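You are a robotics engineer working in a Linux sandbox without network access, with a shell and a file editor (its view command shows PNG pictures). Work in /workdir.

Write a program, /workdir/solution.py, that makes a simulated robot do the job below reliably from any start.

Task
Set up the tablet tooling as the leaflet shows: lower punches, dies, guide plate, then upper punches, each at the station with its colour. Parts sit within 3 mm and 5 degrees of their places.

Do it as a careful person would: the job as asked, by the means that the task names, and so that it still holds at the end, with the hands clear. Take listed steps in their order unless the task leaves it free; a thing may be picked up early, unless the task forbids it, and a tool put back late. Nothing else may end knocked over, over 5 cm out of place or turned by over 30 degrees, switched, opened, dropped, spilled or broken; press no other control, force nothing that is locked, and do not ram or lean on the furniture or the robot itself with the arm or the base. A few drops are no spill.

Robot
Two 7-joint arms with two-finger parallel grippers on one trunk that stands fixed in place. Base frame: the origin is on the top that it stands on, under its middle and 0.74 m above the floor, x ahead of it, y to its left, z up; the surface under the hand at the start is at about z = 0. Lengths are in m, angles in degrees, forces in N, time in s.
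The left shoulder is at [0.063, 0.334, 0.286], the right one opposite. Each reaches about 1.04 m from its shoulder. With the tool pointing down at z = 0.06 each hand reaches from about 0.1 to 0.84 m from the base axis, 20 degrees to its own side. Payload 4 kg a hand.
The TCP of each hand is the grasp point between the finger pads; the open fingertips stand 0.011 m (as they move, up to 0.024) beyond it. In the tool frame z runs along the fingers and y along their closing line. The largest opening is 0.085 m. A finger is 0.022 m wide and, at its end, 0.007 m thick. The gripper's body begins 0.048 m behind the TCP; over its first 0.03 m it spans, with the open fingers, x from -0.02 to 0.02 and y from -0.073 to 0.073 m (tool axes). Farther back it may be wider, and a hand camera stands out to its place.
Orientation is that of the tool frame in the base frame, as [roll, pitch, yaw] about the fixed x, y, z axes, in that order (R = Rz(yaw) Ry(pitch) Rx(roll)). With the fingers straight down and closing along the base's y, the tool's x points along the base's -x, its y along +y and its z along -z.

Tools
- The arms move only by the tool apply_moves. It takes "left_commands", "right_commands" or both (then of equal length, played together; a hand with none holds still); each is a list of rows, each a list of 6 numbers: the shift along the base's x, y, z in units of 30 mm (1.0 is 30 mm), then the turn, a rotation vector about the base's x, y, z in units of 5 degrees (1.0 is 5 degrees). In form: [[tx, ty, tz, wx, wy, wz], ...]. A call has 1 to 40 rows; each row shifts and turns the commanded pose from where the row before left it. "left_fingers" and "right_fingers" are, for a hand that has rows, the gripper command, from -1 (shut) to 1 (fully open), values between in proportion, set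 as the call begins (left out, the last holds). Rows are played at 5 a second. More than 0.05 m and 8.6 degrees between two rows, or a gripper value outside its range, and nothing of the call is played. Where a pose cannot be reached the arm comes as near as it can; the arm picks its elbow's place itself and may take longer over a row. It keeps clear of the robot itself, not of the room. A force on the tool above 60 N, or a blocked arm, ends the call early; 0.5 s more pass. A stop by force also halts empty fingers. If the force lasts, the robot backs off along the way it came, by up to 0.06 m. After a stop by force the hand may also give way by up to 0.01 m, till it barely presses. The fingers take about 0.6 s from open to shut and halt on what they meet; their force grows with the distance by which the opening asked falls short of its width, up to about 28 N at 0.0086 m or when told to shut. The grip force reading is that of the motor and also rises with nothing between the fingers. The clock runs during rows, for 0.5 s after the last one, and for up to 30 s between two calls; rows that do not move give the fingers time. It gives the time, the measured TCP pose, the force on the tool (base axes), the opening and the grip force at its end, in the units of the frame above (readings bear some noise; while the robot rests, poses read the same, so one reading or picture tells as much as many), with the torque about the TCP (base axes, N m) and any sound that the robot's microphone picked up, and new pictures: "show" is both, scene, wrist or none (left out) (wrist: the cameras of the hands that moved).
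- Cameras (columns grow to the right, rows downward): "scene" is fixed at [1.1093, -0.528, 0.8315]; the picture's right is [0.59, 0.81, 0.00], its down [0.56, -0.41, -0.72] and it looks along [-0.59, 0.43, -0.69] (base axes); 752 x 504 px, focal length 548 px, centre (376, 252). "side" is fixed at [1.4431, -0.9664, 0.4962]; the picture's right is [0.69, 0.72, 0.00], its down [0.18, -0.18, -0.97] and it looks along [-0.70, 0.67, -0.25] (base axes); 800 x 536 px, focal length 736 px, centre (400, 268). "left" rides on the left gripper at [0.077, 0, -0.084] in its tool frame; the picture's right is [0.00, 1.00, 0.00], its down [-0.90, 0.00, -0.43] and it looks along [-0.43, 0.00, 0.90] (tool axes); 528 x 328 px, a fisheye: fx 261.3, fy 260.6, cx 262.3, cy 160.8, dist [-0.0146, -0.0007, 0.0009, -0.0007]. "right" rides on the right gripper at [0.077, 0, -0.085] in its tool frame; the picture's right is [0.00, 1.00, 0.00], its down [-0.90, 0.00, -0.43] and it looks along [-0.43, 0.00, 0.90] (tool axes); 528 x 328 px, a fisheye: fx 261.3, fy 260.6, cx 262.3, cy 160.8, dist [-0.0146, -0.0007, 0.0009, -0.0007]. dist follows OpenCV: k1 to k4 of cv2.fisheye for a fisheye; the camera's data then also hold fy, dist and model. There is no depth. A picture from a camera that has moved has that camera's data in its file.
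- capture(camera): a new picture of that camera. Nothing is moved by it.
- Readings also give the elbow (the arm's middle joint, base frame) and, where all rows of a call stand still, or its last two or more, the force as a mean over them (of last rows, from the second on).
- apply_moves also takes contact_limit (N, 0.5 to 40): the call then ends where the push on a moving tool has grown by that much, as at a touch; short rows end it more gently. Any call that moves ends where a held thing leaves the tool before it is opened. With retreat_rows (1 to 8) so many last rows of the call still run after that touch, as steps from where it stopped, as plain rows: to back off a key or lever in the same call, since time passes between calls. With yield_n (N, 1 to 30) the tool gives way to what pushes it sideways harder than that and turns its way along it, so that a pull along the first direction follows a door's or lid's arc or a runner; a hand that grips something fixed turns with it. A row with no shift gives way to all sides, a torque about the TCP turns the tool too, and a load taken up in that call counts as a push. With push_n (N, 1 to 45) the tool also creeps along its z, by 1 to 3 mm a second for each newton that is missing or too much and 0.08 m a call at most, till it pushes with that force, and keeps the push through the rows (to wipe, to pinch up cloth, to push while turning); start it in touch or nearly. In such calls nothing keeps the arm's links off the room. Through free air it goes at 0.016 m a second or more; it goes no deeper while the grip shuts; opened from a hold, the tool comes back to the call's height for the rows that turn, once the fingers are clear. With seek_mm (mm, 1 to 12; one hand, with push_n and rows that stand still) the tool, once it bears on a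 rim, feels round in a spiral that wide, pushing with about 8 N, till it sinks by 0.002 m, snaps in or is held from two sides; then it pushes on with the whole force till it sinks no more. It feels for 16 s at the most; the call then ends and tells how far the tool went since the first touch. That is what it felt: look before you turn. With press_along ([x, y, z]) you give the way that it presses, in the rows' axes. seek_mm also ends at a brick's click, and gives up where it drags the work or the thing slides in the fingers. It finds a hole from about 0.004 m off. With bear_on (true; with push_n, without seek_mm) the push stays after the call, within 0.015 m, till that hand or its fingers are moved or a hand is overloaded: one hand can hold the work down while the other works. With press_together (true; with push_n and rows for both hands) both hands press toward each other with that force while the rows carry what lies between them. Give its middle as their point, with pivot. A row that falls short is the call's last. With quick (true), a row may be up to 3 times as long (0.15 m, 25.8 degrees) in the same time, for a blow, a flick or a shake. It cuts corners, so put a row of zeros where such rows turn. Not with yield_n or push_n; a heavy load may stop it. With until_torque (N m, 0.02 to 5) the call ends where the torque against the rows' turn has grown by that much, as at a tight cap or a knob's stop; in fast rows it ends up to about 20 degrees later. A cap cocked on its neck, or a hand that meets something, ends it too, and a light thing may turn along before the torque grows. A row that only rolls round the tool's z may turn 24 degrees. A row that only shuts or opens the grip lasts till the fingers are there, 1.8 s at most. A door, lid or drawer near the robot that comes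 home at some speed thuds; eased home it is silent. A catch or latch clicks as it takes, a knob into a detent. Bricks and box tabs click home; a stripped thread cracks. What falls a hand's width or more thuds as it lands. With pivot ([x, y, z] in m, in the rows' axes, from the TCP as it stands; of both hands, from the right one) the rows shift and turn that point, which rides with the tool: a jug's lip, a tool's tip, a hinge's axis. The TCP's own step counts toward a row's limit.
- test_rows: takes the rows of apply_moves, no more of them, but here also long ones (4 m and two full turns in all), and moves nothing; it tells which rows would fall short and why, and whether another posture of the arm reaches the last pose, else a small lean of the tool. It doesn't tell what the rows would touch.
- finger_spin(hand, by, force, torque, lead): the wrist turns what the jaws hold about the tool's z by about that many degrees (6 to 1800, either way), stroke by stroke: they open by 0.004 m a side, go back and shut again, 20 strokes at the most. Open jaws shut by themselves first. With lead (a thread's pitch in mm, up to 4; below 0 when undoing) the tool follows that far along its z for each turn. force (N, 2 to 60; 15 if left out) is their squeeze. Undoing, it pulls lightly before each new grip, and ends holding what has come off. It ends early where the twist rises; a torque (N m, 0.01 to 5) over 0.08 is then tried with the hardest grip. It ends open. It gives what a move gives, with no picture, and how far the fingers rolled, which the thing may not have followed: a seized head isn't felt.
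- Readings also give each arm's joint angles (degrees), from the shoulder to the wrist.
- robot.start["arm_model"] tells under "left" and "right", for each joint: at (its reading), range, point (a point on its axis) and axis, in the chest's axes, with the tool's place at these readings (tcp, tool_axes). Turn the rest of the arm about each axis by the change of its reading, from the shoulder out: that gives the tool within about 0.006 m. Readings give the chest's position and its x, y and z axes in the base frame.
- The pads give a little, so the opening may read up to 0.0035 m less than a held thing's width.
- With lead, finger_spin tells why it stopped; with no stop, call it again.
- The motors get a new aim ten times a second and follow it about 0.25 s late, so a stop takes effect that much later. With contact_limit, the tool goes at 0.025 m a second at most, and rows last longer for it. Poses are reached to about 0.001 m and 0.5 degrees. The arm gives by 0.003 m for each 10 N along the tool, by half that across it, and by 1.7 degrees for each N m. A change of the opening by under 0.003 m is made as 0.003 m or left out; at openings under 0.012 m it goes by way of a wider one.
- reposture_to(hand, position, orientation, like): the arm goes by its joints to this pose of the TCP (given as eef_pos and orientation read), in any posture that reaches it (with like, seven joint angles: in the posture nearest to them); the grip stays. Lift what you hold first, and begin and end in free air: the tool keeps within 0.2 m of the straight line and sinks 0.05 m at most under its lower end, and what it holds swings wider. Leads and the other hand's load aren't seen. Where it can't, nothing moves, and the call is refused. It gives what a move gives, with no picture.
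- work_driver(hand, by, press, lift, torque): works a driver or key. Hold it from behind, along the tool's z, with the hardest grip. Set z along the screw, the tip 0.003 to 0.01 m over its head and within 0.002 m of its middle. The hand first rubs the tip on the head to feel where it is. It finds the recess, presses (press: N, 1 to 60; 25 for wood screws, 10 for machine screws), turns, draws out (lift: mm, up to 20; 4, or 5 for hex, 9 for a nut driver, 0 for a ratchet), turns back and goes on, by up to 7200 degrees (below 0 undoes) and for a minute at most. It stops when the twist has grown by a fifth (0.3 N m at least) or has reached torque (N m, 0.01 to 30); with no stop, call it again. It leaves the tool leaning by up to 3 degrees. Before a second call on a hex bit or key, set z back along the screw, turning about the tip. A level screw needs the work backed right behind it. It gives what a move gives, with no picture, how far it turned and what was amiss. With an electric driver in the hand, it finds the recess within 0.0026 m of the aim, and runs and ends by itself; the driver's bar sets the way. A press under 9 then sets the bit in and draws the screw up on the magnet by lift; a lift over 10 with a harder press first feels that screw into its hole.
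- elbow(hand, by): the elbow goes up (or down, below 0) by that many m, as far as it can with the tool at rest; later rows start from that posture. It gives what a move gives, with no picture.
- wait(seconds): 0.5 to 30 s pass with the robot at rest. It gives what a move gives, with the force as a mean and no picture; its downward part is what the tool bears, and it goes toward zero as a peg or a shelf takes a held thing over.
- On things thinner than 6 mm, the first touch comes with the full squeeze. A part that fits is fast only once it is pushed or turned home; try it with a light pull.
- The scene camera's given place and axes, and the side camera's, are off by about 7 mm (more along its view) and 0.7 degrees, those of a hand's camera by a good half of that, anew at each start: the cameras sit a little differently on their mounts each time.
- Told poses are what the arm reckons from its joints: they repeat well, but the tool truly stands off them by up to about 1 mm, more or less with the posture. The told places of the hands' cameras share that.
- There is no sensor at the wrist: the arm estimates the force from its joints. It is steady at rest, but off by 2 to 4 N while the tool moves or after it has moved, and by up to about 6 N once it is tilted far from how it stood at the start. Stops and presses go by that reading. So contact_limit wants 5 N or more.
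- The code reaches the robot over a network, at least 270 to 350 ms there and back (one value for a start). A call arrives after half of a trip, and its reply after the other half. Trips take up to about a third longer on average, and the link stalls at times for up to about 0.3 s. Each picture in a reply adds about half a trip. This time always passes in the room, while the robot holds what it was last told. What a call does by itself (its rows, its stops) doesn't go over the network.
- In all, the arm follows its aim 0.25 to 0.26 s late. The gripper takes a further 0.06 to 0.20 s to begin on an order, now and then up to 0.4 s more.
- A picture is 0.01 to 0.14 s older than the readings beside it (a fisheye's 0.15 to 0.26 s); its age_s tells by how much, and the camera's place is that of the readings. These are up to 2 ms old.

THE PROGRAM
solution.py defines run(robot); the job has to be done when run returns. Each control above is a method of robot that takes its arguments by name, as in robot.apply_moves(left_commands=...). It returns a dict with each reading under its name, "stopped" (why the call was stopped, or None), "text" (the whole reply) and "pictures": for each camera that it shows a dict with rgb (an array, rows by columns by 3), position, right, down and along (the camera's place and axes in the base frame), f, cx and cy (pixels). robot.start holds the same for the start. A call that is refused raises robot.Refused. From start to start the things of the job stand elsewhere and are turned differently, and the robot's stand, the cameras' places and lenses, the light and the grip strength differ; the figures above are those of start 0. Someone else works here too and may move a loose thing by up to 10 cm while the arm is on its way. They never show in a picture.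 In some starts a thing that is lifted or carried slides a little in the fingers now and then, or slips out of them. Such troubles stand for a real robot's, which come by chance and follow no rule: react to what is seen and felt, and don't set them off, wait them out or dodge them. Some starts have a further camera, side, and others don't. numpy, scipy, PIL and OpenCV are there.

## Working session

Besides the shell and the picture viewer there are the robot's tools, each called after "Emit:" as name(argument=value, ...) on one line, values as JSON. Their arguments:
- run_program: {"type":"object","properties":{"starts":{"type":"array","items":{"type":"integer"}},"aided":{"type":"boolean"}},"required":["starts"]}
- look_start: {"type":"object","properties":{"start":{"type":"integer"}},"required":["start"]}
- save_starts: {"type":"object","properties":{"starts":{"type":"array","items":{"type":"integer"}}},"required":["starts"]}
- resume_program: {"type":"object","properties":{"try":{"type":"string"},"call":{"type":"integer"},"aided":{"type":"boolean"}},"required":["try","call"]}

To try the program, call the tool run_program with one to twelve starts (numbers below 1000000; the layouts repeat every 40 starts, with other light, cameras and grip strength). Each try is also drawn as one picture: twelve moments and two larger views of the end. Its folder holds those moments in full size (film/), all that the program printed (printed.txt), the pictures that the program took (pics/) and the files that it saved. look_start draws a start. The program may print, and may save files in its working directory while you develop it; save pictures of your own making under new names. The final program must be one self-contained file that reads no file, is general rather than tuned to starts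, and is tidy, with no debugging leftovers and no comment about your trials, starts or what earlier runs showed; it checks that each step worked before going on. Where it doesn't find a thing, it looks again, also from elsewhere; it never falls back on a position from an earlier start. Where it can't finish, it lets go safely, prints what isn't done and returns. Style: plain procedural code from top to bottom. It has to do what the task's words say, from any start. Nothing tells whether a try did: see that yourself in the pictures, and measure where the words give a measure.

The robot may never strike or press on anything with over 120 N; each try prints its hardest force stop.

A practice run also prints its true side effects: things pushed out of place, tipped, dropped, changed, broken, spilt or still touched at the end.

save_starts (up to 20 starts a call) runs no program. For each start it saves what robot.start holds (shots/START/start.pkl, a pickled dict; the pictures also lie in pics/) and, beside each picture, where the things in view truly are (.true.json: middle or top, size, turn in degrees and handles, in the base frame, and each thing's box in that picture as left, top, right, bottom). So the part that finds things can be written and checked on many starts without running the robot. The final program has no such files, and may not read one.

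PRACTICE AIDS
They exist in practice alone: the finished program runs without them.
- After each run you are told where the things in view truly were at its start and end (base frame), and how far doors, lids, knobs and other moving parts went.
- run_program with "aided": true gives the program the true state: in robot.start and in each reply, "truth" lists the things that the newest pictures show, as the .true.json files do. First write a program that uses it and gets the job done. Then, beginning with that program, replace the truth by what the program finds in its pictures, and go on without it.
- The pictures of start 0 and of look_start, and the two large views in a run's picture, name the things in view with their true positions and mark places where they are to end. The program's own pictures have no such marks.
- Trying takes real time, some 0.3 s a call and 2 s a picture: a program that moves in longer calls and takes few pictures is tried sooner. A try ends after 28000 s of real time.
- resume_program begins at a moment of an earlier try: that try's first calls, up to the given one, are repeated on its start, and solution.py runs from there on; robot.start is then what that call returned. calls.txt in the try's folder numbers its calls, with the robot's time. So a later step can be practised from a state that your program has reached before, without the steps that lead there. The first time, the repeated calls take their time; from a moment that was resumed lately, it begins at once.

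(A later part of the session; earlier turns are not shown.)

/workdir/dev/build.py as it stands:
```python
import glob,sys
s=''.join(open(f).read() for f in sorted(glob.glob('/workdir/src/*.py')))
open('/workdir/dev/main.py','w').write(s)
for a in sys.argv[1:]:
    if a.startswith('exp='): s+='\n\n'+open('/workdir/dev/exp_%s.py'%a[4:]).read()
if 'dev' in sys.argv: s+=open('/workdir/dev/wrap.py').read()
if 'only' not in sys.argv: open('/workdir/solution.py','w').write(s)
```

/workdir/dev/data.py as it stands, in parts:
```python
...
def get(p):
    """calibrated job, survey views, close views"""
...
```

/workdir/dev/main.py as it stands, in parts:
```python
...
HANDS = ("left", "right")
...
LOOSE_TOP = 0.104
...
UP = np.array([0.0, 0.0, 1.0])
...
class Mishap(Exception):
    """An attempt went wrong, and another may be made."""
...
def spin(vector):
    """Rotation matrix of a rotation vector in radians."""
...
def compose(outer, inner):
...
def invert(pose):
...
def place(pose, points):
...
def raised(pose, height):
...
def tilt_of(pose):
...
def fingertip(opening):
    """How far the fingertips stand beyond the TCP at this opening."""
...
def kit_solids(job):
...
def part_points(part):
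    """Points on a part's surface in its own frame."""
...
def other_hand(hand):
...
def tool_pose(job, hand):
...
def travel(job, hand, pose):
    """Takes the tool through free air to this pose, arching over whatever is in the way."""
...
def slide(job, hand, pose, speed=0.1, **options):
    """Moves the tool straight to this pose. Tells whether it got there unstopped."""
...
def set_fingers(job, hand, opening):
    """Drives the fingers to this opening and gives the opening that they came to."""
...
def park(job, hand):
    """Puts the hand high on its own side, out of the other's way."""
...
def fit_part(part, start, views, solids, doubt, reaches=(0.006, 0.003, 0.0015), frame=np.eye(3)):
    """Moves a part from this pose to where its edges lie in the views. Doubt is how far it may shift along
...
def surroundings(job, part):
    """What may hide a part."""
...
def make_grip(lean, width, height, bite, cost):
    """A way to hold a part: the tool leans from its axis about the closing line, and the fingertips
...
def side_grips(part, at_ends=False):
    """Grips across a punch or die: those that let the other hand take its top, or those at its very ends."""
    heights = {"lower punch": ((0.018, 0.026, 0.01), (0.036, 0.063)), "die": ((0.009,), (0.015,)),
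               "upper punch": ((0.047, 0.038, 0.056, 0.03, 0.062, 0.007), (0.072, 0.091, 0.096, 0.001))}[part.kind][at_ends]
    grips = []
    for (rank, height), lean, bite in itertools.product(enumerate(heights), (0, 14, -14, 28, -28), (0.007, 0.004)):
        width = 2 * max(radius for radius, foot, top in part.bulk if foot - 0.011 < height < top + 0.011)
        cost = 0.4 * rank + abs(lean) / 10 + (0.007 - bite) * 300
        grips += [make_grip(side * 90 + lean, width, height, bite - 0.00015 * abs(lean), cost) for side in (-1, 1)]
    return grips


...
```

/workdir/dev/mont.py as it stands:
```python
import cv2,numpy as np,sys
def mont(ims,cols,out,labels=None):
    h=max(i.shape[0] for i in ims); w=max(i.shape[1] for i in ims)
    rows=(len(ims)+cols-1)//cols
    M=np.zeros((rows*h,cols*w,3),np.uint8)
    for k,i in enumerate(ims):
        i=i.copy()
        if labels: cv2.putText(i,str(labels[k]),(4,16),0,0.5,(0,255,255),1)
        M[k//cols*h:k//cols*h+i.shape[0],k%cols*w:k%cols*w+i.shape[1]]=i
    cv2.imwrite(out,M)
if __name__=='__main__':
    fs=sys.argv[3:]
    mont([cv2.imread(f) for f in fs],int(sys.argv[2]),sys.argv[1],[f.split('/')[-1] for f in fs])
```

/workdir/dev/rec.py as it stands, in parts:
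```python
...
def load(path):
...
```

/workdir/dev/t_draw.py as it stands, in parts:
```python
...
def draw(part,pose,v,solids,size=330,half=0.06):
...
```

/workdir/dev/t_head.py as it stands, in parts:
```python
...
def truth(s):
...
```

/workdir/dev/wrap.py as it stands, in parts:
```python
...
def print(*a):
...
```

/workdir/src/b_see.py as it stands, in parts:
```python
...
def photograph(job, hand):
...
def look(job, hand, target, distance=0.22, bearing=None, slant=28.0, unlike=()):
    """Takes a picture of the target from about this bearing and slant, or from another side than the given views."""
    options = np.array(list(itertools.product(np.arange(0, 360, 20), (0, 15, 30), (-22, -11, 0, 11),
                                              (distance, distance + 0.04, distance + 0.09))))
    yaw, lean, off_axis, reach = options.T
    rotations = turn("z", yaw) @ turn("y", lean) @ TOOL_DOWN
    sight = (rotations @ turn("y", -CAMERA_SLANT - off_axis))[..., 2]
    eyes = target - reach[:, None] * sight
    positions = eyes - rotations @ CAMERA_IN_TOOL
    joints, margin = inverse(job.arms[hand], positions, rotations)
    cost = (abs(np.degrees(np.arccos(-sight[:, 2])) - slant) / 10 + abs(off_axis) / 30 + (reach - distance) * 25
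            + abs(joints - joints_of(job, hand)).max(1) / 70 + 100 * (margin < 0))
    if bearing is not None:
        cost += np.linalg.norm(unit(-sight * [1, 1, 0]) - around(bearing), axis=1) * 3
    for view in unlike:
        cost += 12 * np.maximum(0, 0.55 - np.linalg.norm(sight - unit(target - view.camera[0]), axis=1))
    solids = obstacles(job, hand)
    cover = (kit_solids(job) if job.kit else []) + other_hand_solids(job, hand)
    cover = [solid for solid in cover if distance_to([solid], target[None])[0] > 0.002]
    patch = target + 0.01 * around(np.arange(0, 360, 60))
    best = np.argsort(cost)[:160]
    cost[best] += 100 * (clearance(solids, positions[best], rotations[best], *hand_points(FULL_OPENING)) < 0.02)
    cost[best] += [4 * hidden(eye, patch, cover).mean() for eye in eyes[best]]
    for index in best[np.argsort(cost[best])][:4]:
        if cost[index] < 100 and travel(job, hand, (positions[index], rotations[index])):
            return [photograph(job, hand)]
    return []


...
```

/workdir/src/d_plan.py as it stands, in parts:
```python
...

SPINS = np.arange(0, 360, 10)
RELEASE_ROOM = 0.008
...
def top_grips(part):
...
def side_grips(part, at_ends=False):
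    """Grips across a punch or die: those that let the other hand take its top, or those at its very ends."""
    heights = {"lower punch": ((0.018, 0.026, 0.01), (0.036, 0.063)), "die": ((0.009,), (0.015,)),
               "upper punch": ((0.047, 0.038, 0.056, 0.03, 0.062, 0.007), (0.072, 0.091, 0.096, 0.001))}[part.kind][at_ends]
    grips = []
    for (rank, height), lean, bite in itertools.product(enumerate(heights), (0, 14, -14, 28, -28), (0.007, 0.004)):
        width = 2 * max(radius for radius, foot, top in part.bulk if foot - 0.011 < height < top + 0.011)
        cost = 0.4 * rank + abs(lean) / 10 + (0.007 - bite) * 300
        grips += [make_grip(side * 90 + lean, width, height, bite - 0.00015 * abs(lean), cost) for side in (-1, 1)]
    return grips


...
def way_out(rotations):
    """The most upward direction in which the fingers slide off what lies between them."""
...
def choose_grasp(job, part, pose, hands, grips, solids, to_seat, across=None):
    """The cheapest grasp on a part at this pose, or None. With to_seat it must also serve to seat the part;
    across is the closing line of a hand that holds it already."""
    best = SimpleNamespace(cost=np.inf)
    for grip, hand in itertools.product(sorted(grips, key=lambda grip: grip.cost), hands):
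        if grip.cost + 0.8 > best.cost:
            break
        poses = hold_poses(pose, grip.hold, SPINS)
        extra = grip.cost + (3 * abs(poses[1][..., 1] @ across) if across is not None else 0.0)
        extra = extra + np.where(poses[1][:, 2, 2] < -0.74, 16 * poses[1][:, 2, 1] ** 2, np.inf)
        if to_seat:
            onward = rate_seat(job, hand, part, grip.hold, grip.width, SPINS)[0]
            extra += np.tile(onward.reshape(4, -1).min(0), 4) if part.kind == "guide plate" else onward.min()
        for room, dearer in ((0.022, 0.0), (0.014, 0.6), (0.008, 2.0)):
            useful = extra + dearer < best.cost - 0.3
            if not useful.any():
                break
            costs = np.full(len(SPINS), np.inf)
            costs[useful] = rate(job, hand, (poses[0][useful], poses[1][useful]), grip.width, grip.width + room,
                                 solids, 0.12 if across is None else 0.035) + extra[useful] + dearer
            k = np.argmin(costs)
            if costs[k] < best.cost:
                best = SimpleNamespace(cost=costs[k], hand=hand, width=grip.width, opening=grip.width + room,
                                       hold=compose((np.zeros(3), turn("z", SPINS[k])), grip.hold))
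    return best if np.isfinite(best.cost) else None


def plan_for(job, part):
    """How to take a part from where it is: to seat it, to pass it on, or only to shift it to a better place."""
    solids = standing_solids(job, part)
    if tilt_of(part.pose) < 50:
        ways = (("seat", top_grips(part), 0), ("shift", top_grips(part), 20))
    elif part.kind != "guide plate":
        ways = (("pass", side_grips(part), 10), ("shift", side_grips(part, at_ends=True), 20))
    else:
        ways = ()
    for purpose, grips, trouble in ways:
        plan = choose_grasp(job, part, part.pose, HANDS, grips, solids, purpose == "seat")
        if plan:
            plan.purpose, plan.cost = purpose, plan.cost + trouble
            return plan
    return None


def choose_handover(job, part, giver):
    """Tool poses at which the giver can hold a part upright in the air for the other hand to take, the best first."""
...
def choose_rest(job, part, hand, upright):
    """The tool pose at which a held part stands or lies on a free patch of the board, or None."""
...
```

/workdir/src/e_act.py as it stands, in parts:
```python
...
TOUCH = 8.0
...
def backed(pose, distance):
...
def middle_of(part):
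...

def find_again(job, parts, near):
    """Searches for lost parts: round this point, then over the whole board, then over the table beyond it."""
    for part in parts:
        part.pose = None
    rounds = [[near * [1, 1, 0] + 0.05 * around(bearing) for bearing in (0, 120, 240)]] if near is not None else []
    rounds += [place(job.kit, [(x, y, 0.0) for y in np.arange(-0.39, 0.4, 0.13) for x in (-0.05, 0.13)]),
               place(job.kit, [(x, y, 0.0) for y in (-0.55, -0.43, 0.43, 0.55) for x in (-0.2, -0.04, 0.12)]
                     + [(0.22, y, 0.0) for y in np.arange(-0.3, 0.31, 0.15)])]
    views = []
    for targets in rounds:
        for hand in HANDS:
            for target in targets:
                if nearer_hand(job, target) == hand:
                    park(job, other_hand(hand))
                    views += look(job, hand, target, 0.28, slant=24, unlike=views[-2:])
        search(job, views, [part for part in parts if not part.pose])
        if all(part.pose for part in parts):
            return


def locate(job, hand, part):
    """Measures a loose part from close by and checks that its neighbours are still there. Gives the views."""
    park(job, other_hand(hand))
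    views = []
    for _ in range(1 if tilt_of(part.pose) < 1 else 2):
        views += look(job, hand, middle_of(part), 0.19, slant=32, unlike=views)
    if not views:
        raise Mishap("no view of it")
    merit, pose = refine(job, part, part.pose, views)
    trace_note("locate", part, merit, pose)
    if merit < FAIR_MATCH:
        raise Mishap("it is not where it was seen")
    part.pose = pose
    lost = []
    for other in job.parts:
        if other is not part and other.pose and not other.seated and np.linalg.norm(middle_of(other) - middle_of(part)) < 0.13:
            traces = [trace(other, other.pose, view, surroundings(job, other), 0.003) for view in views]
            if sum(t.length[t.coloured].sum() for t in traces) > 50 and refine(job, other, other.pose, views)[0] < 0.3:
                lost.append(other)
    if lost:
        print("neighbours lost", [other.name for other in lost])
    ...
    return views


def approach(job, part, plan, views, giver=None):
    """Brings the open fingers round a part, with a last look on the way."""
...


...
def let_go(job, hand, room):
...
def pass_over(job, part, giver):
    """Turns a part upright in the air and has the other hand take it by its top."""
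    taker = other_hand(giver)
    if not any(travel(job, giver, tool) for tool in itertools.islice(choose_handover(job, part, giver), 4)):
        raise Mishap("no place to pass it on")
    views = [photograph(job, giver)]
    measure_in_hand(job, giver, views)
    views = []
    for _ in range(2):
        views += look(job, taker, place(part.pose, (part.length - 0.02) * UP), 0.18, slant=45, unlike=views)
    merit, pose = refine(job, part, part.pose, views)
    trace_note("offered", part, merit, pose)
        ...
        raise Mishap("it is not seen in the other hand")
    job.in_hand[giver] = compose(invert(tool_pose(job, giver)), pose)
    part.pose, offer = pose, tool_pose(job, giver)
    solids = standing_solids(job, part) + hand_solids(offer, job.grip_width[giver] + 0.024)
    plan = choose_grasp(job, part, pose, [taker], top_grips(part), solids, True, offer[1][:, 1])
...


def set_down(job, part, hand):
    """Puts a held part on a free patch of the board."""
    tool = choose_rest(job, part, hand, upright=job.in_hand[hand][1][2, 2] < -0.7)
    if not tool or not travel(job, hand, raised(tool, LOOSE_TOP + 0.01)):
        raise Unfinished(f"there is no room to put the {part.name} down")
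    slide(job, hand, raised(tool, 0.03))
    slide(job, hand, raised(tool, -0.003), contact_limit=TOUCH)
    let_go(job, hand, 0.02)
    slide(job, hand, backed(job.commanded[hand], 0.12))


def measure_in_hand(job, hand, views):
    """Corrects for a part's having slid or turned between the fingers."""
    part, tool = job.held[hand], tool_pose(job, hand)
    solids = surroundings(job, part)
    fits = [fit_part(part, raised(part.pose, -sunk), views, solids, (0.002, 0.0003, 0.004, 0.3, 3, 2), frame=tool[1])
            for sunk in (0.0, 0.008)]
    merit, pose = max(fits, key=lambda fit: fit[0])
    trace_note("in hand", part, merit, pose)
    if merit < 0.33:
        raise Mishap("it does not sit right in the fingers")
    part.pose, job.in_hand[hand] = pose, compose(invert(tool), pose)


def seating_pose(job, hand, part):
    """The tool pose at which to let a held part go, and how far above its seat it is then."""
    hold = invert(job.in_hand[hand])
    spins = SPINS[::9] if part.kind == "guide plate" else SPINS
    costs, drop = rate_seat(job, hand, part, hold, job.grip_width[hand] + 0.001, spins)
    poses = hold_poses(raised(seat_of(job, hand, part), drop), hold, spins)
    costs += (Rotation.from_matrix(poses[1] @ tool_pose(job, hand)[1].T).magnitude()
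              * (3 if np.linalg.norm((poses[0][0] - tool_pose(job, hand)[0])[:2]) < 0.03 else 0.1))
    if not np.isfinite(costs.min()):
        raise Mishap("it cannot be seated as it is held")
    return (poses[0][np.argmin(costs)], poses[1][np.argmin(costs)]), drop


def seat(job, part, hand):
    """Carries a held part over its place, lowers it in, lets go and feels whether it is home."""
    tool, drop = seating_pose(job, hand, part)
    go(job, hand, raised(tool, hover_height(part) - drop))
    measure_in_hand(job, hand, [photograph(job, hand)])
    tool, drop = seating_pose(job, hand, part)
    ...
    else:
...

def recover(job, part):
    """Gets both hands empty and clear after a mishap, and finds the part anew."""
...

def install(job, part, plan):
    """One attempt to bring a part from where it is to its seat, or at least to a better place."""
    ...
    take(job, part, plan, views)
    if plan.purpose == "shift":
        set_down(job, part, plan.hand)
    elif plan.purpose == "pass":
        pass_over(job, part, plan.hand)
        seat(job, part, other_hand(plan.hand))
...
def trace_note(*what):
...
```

View /workdir/v/s.png

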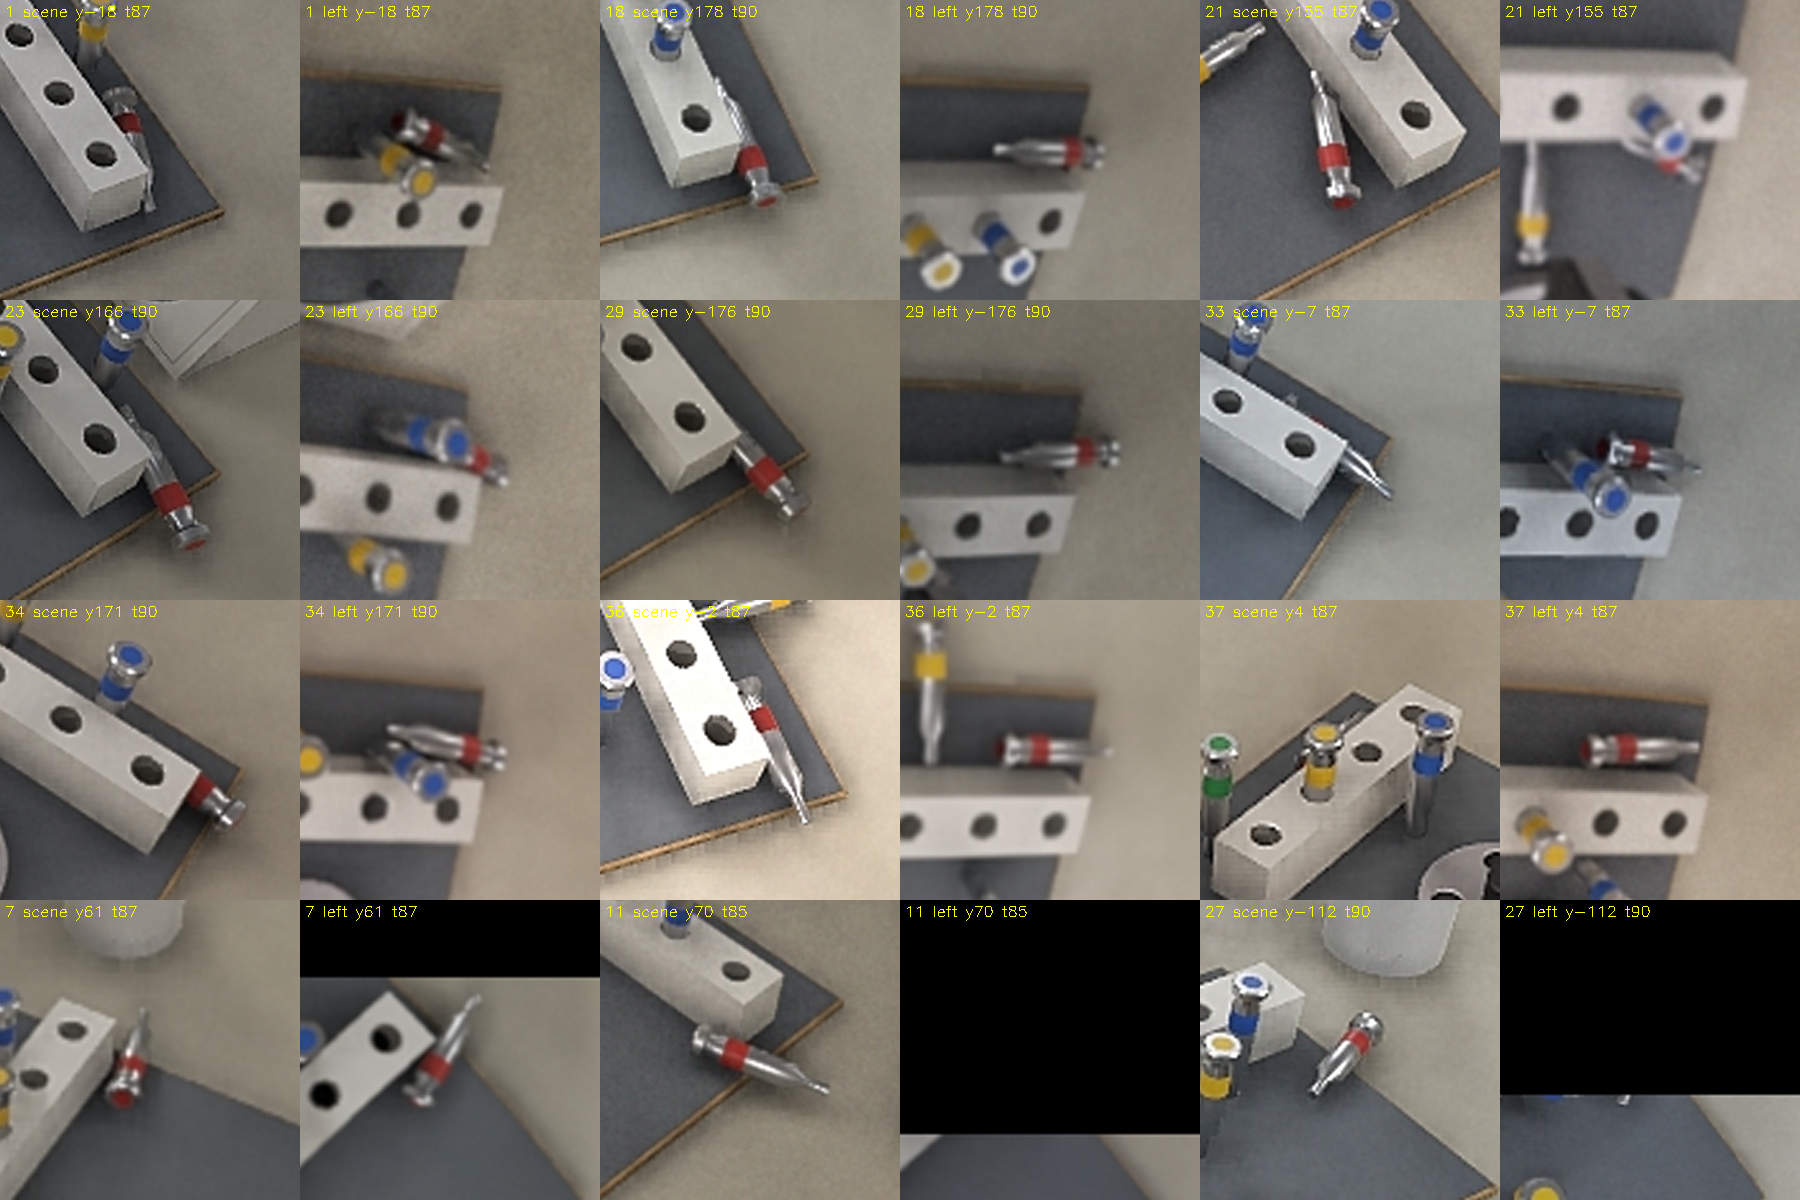

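```bash
cd /workdir/dev && cp main.py main_009.py && cat > replay.py <<'E'
"""replays a recording through a program version; hooks collect state"""
import os; os.environ['OMP_NUM_THREADS']=os.environ['OPENBLAS_NUM_THREADS']='1'
import sys,copy,pickle,importlib,numpy as np; sys.path.insert(0,'/workdir/dev')
from rec import load
np.set_printoptions(precision=1,suppress=True,linewidth=170)
class End(BaseException): pass
class Robot:
    class Refused(Exception): pass
    def __init__(s,run): s.R=load(run); s.start=s.R[0][2]; s.n=0; s.truth={}
    def __getattr__(s,name):
        def call(**kw):
            s.n+=1
            if s.n>=len(s.R) or s.R[s.n][0]!=name: raise End(s.n)
            r=s.R[s.n][2]
            if isinstance(r,str): raise s.Refused(r)
            if name=='capture':
                for t in r.get('truth') or []: s.truth[t['name'].replace('punch guide','guide')]=t
            return r
        return call
def replay(M,run):
    rb=Robot(run); mv=M.make_view
    def make_view(p,hand=None):
        v=mv(p,hand); v.rgb=p['rgb']; v.idx=rb.n; v.truth=dict(rb.truth); return v
    M.make_view=make_view
    try: M.run(rb)
    except End as e: print('replay ends at',e)
    M.make_view=mv
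    return rb
def snap(job):
    rb=job.robot; job.robot=None; j=copy.deepcopy(job); job.robot=rb; return j
E
cat > collect_inhand.py <<'E'
from replay import *
M=importlib.import_module(sys.argv[1]); f=M.measure_in_hand
for run in sys.argv[2:]:
    out=[]
    def hook(job,hand,views): out.append((snap(job),hand,views)); return f(job,hand,views)
    M.measure_in_hand=hook; replay(M,run); pickle.dump(out,open(run+'/inhand.pkl','wb'))
E
(python3 collect_inhand.py main_009 ../runs/009_start0 & python3 collect_inhand.py main_009 ../runs/009_start12; wait)
cat > t_inhand.py <<'E'
from data import *
from t_draw import draw
from mont import mont
ims=[]
for run in sys.argv[1:]:
    for job,hand,views in pickle.load(open(run+'/inhand.pkl','rb')):
        q=job.held[hand]
        if 'lower' in q.name or 'red' in q.name or 'blue up' in q.name: ims.append(draw(q,q.pose,views[0],M.kit_solids(job),size=300,half=0.04))
mont(ims[:18],6,'../v/s.png')
E
python3 t_inhand.py ../runs/009_start12 ../runs/009_start0
```

```text
yellow die: it has moved
The tooling is set up.
The tooling is set up.
```

View /workdir/v/s.png

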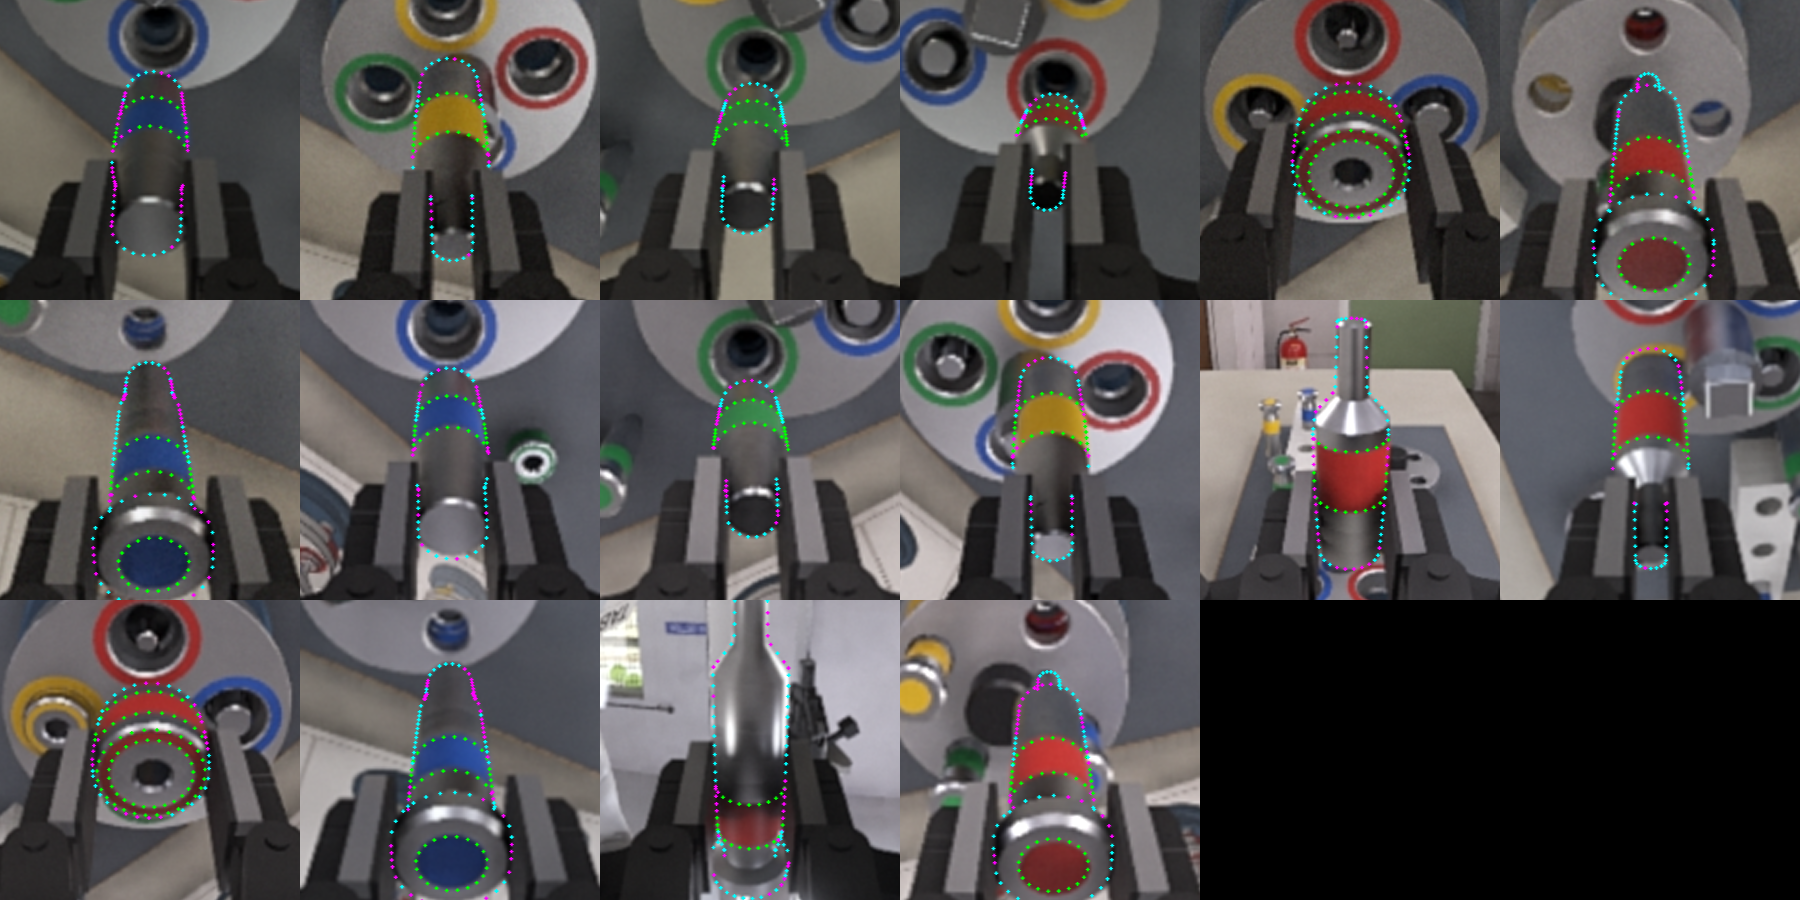

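```bash
cd /workdir
python3 - <<'E'
import re
def sub(f,a,b):
    s=open(f).read(); assert s.count(a)==1,(f,a,s.count(a)); open(f,'w').write(s.replace(a,b))
sub('src/b_see.py','np.arange(0, 360, 20), (0, 15, 30), (-22','np.arange(0, 360, 20), (-35, -18, 0, 15, 30), (-22')
P='src/d_plan.py'
sub(P,'SPINS = np.arange(0, 360, 10)','SPINS = np.arange(0, 360, 5)')
sub(P,'((0.047, 0.038, 0.056, 0.03, 0.062, 0.007), (0.072, 0.091, 0.096, 0.001))','((0.047, 0.038, 0.056, 0.03, 0.007), (0.064, 0.072, 0.091, 0.098, 0.002))')
sub(P,'(0, 14, -14, 28, -28), (0.007, 0.004)):','(0, 14, -14, 28, -28), (0.007, 0.004, 0.002)):')
sub(P,'((0.022, 0.0), (0.014, 0.6), (0.008, 2.0))','((0.022, 0.0), (0.014, 0.6), (0.008, 2.0), (0.005, 4.0))')
sub(P,'''    if tilt_of(part.pose) < 50:
        ways = (("seat", top_grips(part), 0), ("shift", top_grips(part), 20))
    elif part.kind != "guide plate":
        ways = (("pass", side_grips(part), 10), ("shift", side_grips(part, at_ends=True), 20))
    else:
        ways = ()
    for purpose, grips, trouble in ways:
        plan = choose_grasp(job, part, part.pose, HANDS, grips, solids, purpose == "seat")
        if plan:
            plan.purpose, plan.cost = purpose, plan.cost + trouble
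            return plan
    return None
''','''    if tilt_of(part.pose) < 50:
        ways = (("seat", top_grips(part), 0), ("shift", top_grips(part), 14))
    elif part.kind != "guide plate":
        ways = (("pass", side_grips(part), 10), ("shift", side_grips(part, at_ends=True), 15))
    else:
        ways = ()
    plans = []
    for purpose, grips, trouble in ways:
        if all(plan.cost > trouble for plan in plans):
            if plan := choose_grasp(job, part, part.pose, HANDS, grips, solids, purpose == "seat"):
                plan.purpose, plan.cost = purpose, plan.cost + trouble
                plans.append(plan)
    return min(plans, key=lambda plan: plan.cost, default=None)
''')
A='src/e_act.py'
sub(A,'def approach(job, part, plan, views, giver=None):','def approach(job, part, plan, views):')
sub(A,'''    part.pose = pose
    tool = compose(pose, plan.hold)
    depth''','''    note_pose(job, part, pose)
    tool = compose(pose, plan.hold)
    depth''')
sub(A,'''def find_again(''','''def note_pose(job, part, pose):
    part.pose = pose
    for hand in HANDS:
        if job.held[hand] is part:
            job.in_hand[hand] = compose(invert(tool_pose(job, hand)), pose)


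def find_again(''')
sub(A,'''    taker = other_hand(giver)
    if not any(travel(job, giver, tool) for tool in itertools.islice(choose_handover(job, part, giver), 4)):
        raise Mishap("no place to pass it on")
    views = [photograph(job, giver)]
    measure_in_hand(job, giver, views)
    views = []
''','''    taker = other_hand(giver)
    for _ in range(2):
        if not any(travel(job, giver, tool) for tool in itertools.islice(choose_handover(job, part, giver), 4)):
            raise Mishap("no place to pass it on")
        check_hold(job, giver)
        if tilt_of(part.pose) < 12:
            break
    views = []
''')
sub(A,'''    job.in_hand[giver] = compose(invert(tool_pose(job, giver)), pose)
    part.pose, offer = pose, tool_pose(job, giver)
''','''    note_pose(job, part, pose)
    offer = tool_pose(job, giver)
''')
s=open(A).read()
a=s.index('def set_down'); b=s.index('def seating_pose')
s=s[:a]+'''def set_down(job, part, hand):
    """Puts a held part on a free patch of the board or, failing that, on whatever lies below it."""
    tool = choose_rest(job, part, hand, upright=job.in_hand[hand][1][2, 2] < -0.7)
    if not (tool and travel(job, hand, raised(tool, LOOSE_TOP + 0.01))):
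        tool = raised(job.commanded[hand], -place(part.pose, part_points(part))[:, 2].min())
    slide(job, hand, raised(tool, -0.003), contact_limit=TOUCH)
    trace_note("set down", part, 0, part.pose)
    let_go(job, hand, 0.02)
    slide(job, hand, backed(job.commanded[hand], 0.12))


def slid_poses(job, hand):
    """Poses that a held part may have come to by sliding down or turning between the pads."""
    part, tool = job.held[hand], tool_pose(job, hand)
    pinch = place(tool, (fingertip(job.grip_width[hand]) - 0.008) * UP)
    for sunk, angle in itertools.product((0.0, 0.006, 0.012), (0, -10, 10, -22, 22)):
        pivoted = spin(np.radians(angle) * tool[1][:, 1])
        yield pinch + pivoted @ (part.pose[0] - pinch) - sunk * way_out(tool[1]), pivoted @ part.pose[1]


def check_hold(job, hand):
    """Sees whether a part lies in the fingers as it was gripped. If not, measures it anew with both cameras."""
    part, tool, helper = job.held[hand], tool_pose(job, hand), other_hand(hand)
    views, solids = [photograph(job, hand)], surroundings(job, part)

    def best_fit(starts, doubt, reaches=(0.005, 0.003, 0.0015)):
        return max((fit_part(part, start, views, solids, doubt, reaches, tool[1]) for start in starts), key=lambda fit: fit[0])

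    kept, pose = best_fit([part.pose], (0.00005, 0.00005, 0.0002, 0.05, 0.05, 2), (0.002,))
    loose = (0.002, 0.0003, 0.003, 0.3, 3, 2)
    merit, slid = best_fit(slid_poses(job, hand), loose)
    trace_note("in hand kept %.2f" % kept, part, merit, pose)
    if kept > max(0.4, merit - 0.12):
        return note_pose(job, part, pose)
    across = tool[1][:, 1] * np.sign(tool[1][:, 1] @ (job.arms[helper].shoulder - tool[0]))
    views += look(job, helper, middle_of(part), 0.2, np.degrees(np.arctan2(across[1], across[0])), 62)
    merit, slid = best_fit([slid, *slid_poses(job, hand)], loose)
    park(job, helper)
    trace_note("SLID %d views" % len(views), part, merit, slid)
    if merit < 0.33:
        raise Mishap("it does not sit right in the fingers")
    note_pose(job, part, slid)


'''+s[b:]
s=s.replace('measure_in_hand(job, hand, [photograph(job, hand)])','check_hold(job, hand)')
s=s.replace('SPINS[::9]','SPINS[SPINS % 90 == 0]')
a=s.index('def recover'); b=s.index('def install')
s=s[:a]+'''def clear_hands(job):
    """Draws empty hands back from whatever they are near, and puts down what the others hold."""
    for hand in HANDS:
        if not job.held[hand]:
            pose = job.commanded[hand] = tool_pose(job, hand)
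            if job.reading[hand + "_width"] < 0.04:
                set_fingers(job, hand, job.reading[hand + "_width"] + 0.012)
            if job.held[other_hand(hand)]:
                slide(job, hand, (pose[0] - 0.06 * pose[1][:, 2], pose[1]))
                park(job, hand)
            elif pose[0][2] < 0.2:
                slide(job, hand, backed(pose, min(0.12, 0.22 - pose[0][2])))
    for hand in HANDS:
        if job.held[hand]:
            set_down(job, job.held[hand], hand)


def recover(job, part):
    """Gets both hands empty and clear after a mishap, and finds the part anew."""
    try:
        clear_hands(job)
    except Mishap:
        return recover(job, part)
    find_again(job, [part], middle_of(part) if part.pose else None)


'''+s[b:]
s=s.replace('''    if plan.purpose == "shift":
        set_down(job, part, plan.hand)
''','''    if plan.purpose == "shift":
        set_down(job, part, plan.hand)
        find_again(job, [part], middle_of(part))
''')
open(A,'w').write(s)
E
python3 dev/build.py dev && cd dev && (time python3 t_ho.py 1 4 7 11 18 21 23 27 29 > /tmp/a.txt & python3 t_ho.py 30 33 34 35 36 37 0 2 9 > /tmp/b.txt; wait; cat /tmp/a.txt /tmp/b.txt); python3 t_plan.py 0 7
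```

```text
1 ru shift l 6.4 h98 [0.58 0.29 0.04] z[-0.1  0.2 -1. ] x-0.2 1s
4 ru pass l 4.9 h7 [0.58 0.18 0.23] z[ 0.4 -0.9 -0. ] x-1.0 1s
7 ru pass r 3.7 h30 [0.59 0.14 0.25] z[ 0.1  1.  -0. ] x1.0 0s
11 ru pass r 5.1 h6 [ 0.59 -0.1   0.19] z[ 0.1  0.9 -0.5] x0.9 1s
18 ru shift l 6.7 h98 [0.6  0.22 0.04] z[ 0.  0. -1.] x0.0 2s
21 ru shift l 7.2 h98 [0.63 0.21 0.04] z[ 0.  0. -1.] x0.0 2s | yu pass l 0.2 h47 [0.59 0.02 0.27] z[-0.2 -1.  -0. ] x1.0 0s
23 rl pass r 1.6 h17 [ 0.45 -0.1   0.19] z[ 0.2  1.  -0.2] x-1.0 0s | gl pass r 0.3 h18 [ 0.59 -0.18  0.19] z[ 0.1  1.  -0. ] x1.0 1s | ru shift l 6.4 h91 [0.61 0.17 0.04] z[ 0.  0. -1.] x0.0 1s
27 ru pass l 4.9 h7 [0.44 0.18 0.17] z[ 0.3 -0.9  0.2] x-1.0 0s
29 gl pass r 0.4 h18 [ 0.51 -0.02  0.19] z[ 0.3  0.9 -0. ] x-1.0 0s | ru shift l 6.1 h72 [0.62 0.26 0.04] z[ 0.  0. -1.] x0.0 1s
30 ru pass l 2.2 h7 [0.59 0.02 0.23] z[-0. -1. -0.] x-1.0 1s
33 gl pass r 0.3 h18 [ 0.51 -0.1   0.19] z[ 0.4  0.9 -0. ] x-1.0 0s | ru pass l 1.9 h7 [0.38 0.02 0.23] z[-0.1 -1.  -0. ] x-1.0 0s
34 ru shift l 7.0 h98 [0.69 0.11 0.04] z[ 0. -0. -1.] x-0.0 1s
35 ru pass l 1.1 h47 [0.38 0.02 0.22] z[-0. -1. -0.] x-1.0 1s
36 ru pass l 3.4 h7 [0.45 0.18 0.18] z[-0.1 -1.  -0. ] x-1.0 1s | yu pass l 5.0 h47 [0.45 0.02 0.27] z[-0.2 -1.  -0. ] x1.0 0s
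37 ru pass l 0.4 h6 NO HO
0 rl pass r 0.3 h18 [ 0.52 -0.18  0.19] z[-0.1  1.  -0. ] x1.0 1s | ru pass l 0.2 h47 [0.38 0.02 0.22] z[-0.1 -1.  -0. ] x-1.0 0s
2 ru pass l 0.7 h47 [0.45 0.02 0.27] z[ 0.2 -1.  -0. ] x-1.0 1s
9 gl pass r 1.6 h17 [ 0.45 -0.02  0.19] z[ 0.2  1.  -0.2] x-1.0 0s | bl pass r 1.7 h17 [ 0.45 -0.02  0.19] z[ 0.2  1.  -0.2] x-1.0 0s | ru pass l 0.2 h47 [ 0.59 -0.06  0.27] z[-0.2 -1.  -0. ] x1.0 0s
0 9s rl:pass r 0.3 t0 h18 r22 | ru:pass l 0.2 t3 h47 r22
7 13s gl:seat r 3.1 t22 h57 r22 | ru:pass r 3.7 t6 h30 r22
real	0m39.218s
user	0m35.890s
sys	0m2.817s
```

```bash
cd /workdir && python3 - <<'E'
def sub(f,a,b):
    s=open(f).read(); assert s.count(a)==1,(f,a,s.count(a)); open(f,'w').write(s.replace(a,b))
A='src/e_act.py'
sub(A,'''    kept, pose = best_fit([part.pose], (0.00005, 0.00005, 0.0002, 0.05, 0.05, 2), (0.002,))''','''    kept = best_fit([part.pose], (0.0001,) * 3 + (0.1,) * 3, (0.002,))[0]''')
sub(A,'''part, merit, pose)
    if kept > max(0.4, merit - 0.12):
        return note_pose(job, part, pose)''','''part, merit, part.pose)
    if kept > max(0.4, merit - 0.12):
        return''')
P='src/d_plan.py'
sub(P,'''    for (rank, height), lean, bite in itertools.product(enumerate(heights), (0''','''    for height, lean, bite in itertools.product(heights, (0''')
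sub(P,'cost = 0.4 * rank + abs(lean)','cost = 55 * abs(height - heights[0]) + abs(lean)')
E
python3 dev/build.py dev; cd dev; for k in 37 36 11; do python3 t_dbg.py $k | sed 's/np.float64//g' | head -22; done
```

```text
[0.56 0.07 0.  ] tip [-86.31 366.32  17.51] head [-79.69 271.68  22.49]
((15.9), 'left', -0.003, 145, 0.001, -5, (1.6), 7)
((15.9), 'left', -0.003, -145, 0.001, 5, (1.6), 32)
((13.2), 'left', -0.003, 132, 0.001, -10, (1.8), 2)
((13.2), 'left', -0.003, -132, 0.001, 10, (1.8), 46)
((13.0), 'left', 0.001, 145, 0.001, -5, (1.8), 7)
((13.0), 'left', 0.001, -145, 0.001, 5, (1.8), 32)
((9.5), 'left', 0.001, 132, 0.001, -10, (2.0), 2)
((9.5), 'left', 0.001, -132, 0.001, 10, (2.0), 45)
((9.4), 'left', -0.003, -118, 0.001, 15, (1.7), 28)
((8.5), 'left', -0.003, 118, 0.001, -10, (2.9), 7)
((8.0), 'left', 0.007, 145, 0.001, -5, (2.1), 7)
((8.0), 'left', 0.007, -145, 0.001, 5, (2.1), 33)
((6.5), 'left', 0.001, -118, 0.001, 15, (1.9), 27)
((5.9), 'left', 0.001, -104, 0.001, 20, (1.4), 8)
((5.9), 'left', -0.003, 104, 0.001, -15, (2.4), 1)
((5.9), 'left', -0.003, -104, 0.001, 15, (2.4), 10)
((5.3), 'left', 0.007, -118, 0.001, 15, (2.2), 27)
((5.2), 'left', 0.001, 118, 0.001, -10, (3.1), 7)
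((5.0), 'left', 0.007, 132, 0.001, -10, (2.3), 2)
((5.0), 'left', 0.007, -132, 0.001, 10, (2.3), 44)
((4.5), 'left', 0.001, 104, 0.001, -15, (2.6), 1)
[0.56 0.07 0.  ] tip [-79.34 392.41  16.51] head [-82.66 297.59  21.49]
((37.1), 'left', -0.003, -145, 0.001, 15, (7.2), 27)
((36.7), 'left', -0.003, 145, 0.001, -10, (8.4), 4)
((35.2), 'left', -0.003, 132, 0.001, -40, (1.9), 18)
((35.2), 'left', -0.003, -132, 0.001, 40, (1.9), 41)
((33.2), 'left', 0.001, -145, 0.001, 15, (7.4), 28)
((32.8), 'left', 0.001, 145, 0.001, -10, (8.6), 4)
((31.6), 'left', 0.001, 132, 0.001, -40, (2.1), 18)
((31.6), 'left', 0.001, -132, 0.001, 40, (2.1), 40)
((31.5), 'left', -0.003, -118, 0.001, 45, (1.8), 24)
((29.9), 'left', -0.003, 118, 0.001, -30, (6.3), 9)
((28.0), 'left', 0.001, -118, 0.001, 45, (2.1), 23)
((27.3), 'left', 0.007, -145, 0.001, 15, (7.7), 29)
((26.9), 'left', 0.007, 145, 0.001, -10, (8.9), 3)
((26.7), 'left', 0.001, 118, 0.001, -35, (5.4), 21)
((26.7), 'left', -0.003, 104, 0.001, -25, (7.3), 7)
((26.7), 'left', -0.003, -104, 0.001, 25, (7.3), 13)
((26.4), 'left', 0.007, 132, 0.001, -40, (2.4), 19)
((26.4), 'left', 0.007, -132, 0.001, 40, (2.4), 39)
((22.9), 'left', 0.007, -118, 0.001, 45, (1.8), 22)
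((22.9), 'left', 0.001, 104, 0.001, -25, (5.4), 8)
((22.9), 'left', 0.001, -104, 0.001, 25, (5.4), 13)
[0.49 0.03 0.  ] tip [-33.43 426.84  13.86] head [  6.56 341.07  22.14]
((31.2), 'left', 0.001, 62, 0.001, 45, (1.4), 13)
((31.2), 'left', 0.001, -62, 0.001, -45, (1.4), 13)
((29.4), 'left', 0.007, 62, 0.001, 45, (2.0), 14)
((29.4), 'left', 0.007, -62, 0.001, -45, (2.0), 14)
((27.2), 'left', -0.003, 62, 0.001, 40, (2.7), 9)
((27.2), 'left', -0.003, -62, 0.001, -40, (2.7), 9)
((25.9), 'left', 0.007, 76, 0.001, 45, (2.7), 6)
((23.4), 'left', 0.007, -76, 0.001, -45, (2.7), 6)
((22.9), 'left', -0.003, 48, 0.001, 40, (1.4), 18)
((22.9), 'left', -0.003, -48, 0.001, -40, (1.4), 18)
((21.6), 'left', 0.03, 76, 0.001, 40, (3.0), 5)
((21.6), 'left', 0.03, -76, 0.001, -40, (3.0), 5)
((21.6), 'left', 0.001, -76, 0.001, -45, (2.2), 6)
((21.5), 'left', 0.001, 76, 0.001, 45, (2.2), 6)
((20.6), 'left', -0.003, -76, 0.001, -45, (1.8), 5)
((20.1), 'left', 0.001, 48, 0.001, 40, (1.7), 18)
((20.1), 'left', 0.001, -48, 0.001, -40, (1.7), 18)
((18.7), 'left', -0.003, 76, 0.001, 45, (1.8), 5)
((15.4), 'left', 0.007, 48, 0.001, 40, (2.2), 19)
((15.4), 'left', 0.007, -48, 0.001, -40, (2.2), 19)
((12.2), 'left', 0.03, 62, 0.001, 40, (2.1), 14)
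```

```bash
cd /workdir && python3 - <<'E'
def sub(f,a,b):
    s=open(f).read(); assert s.count(a)==1,(f,a,s.count(a)); open(f,'w').write(s.replace(a,b))
P='src/d_plan.py'
sub(P,'(0.064, 0.072, 0.091, 0.098, 0.002))','(0.062, 0.072, 0.091, 0.098, 0.008, 0.002))')
sub(P,'(0, 14, -14, 28, -28), (0.007, 0.004, 0.002)):','(0, 14, -14, -28, 28)[:4 + at_ends], (0.007, 0.004, 0.002)):')
sub(P,'make_grip(side * 90 + lean, width','make_grip(side * (90 + lean), width')
E
python3 dev/build.py dev; cp dev/main.py dev/main_010.py; cd dev; (python3 t_ho.py 1 4 7 11 18 21 23 27 29 > /tmp/a.txt & python3 t_ho.py 30 33 34 35 36 37  > /tmp/b.txt; wait; cat /tmp/a.txt /tmp/b.txt)
```

```text
1 ru shift l 7.2 h98 [0.58 0.29 0.04] z[-0.1  0.2 -1. ] x-0.2 2s
4 ru pass l 5.0 h55 NO HO
7 ru pass r 3.4 h30 [0.59 0.14 0.25] z[ 0.1  1.  -0. ] x1.0 0s
11 ru pass r 5.7 h6 [ 0.59 -0.1   0.19] z[ 0.1  0.9 -0.5] x0.9 0s
18 ru shift l 7.5 h98 [0.6  0.22 0.04] z[ 0.  0. -1.] x0.0 1s
21 ru shift l 8.0 h98 [0.63 0.21 0.04] z[ 0.  0. -1.] x0.0 2s | yu pass l 0.2 h47 [0.59 0.02 0.27] z[-0.2 -1.  -0. ] x1.0 0s
23 rl pass r 1.6 h17 [ 0.45 -0.1   0.19] z[ 0.2  1.  -0.2] x-1.0 0s | gl pass r 0.3 h18 [ 0.59 -0.18  0.19] z[ 0.1  1.  -0. ] x1.0 0s | ru shift l 7.2 h91 [0.61 0.17 0.04] z[ 0.  0. -1.] x0.0 1s
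27 ru pass l 5.1 h30 [0.44 0.18 0.19] z[ 0.3 -0.9  0.2] x-1.0 0s
29 gl pass r 0.4 h18 [ 0.51 -0.02  0.19] z[ 0.3  0.9 -0. ] x-1.0 0s | ru shift l 6.3 h72 [0.62 0.26 0.04] z[ 0.  0. -1.] x0.0 1s
30 ru pass l 2.8 h7 [0.59 0.02 0.23] z[-0. -1. -0.] x-1.0 1s
33 gl pass r 0.3 h18 [ 0.51 -0.1   0.19] z[ 0.4  0.9 -0. ] x-1.0 0s | ru pass l 2.5 h7 [0.38 0.02 0.23] z[-0.1 -1.  -0. ] x-1.0 1s
34 ru shift l 7.8 h98 [0.69 0.11 0.04] z[ 0. -0. -1.] x-0.0 1s
35 ru pass l 1.1 h47 [0.38 0.02 0.22] z[-0. -1. -0.] x-1.0 1s
36 ru pass l 4.0 h7 [0.45 0.18 0.18] z[-0.1 -1.  -0. ] x-1.0 1s | yu pass l 5.0 h47 [0.45 0.02 0.27] z[-0.2 -1.  -0. ] x1.0 0s
37 ru pass l 1.1 h7 [0.45 0.18 0.22] z[-0.1 -1.   0.2] x-1.0 1s
```

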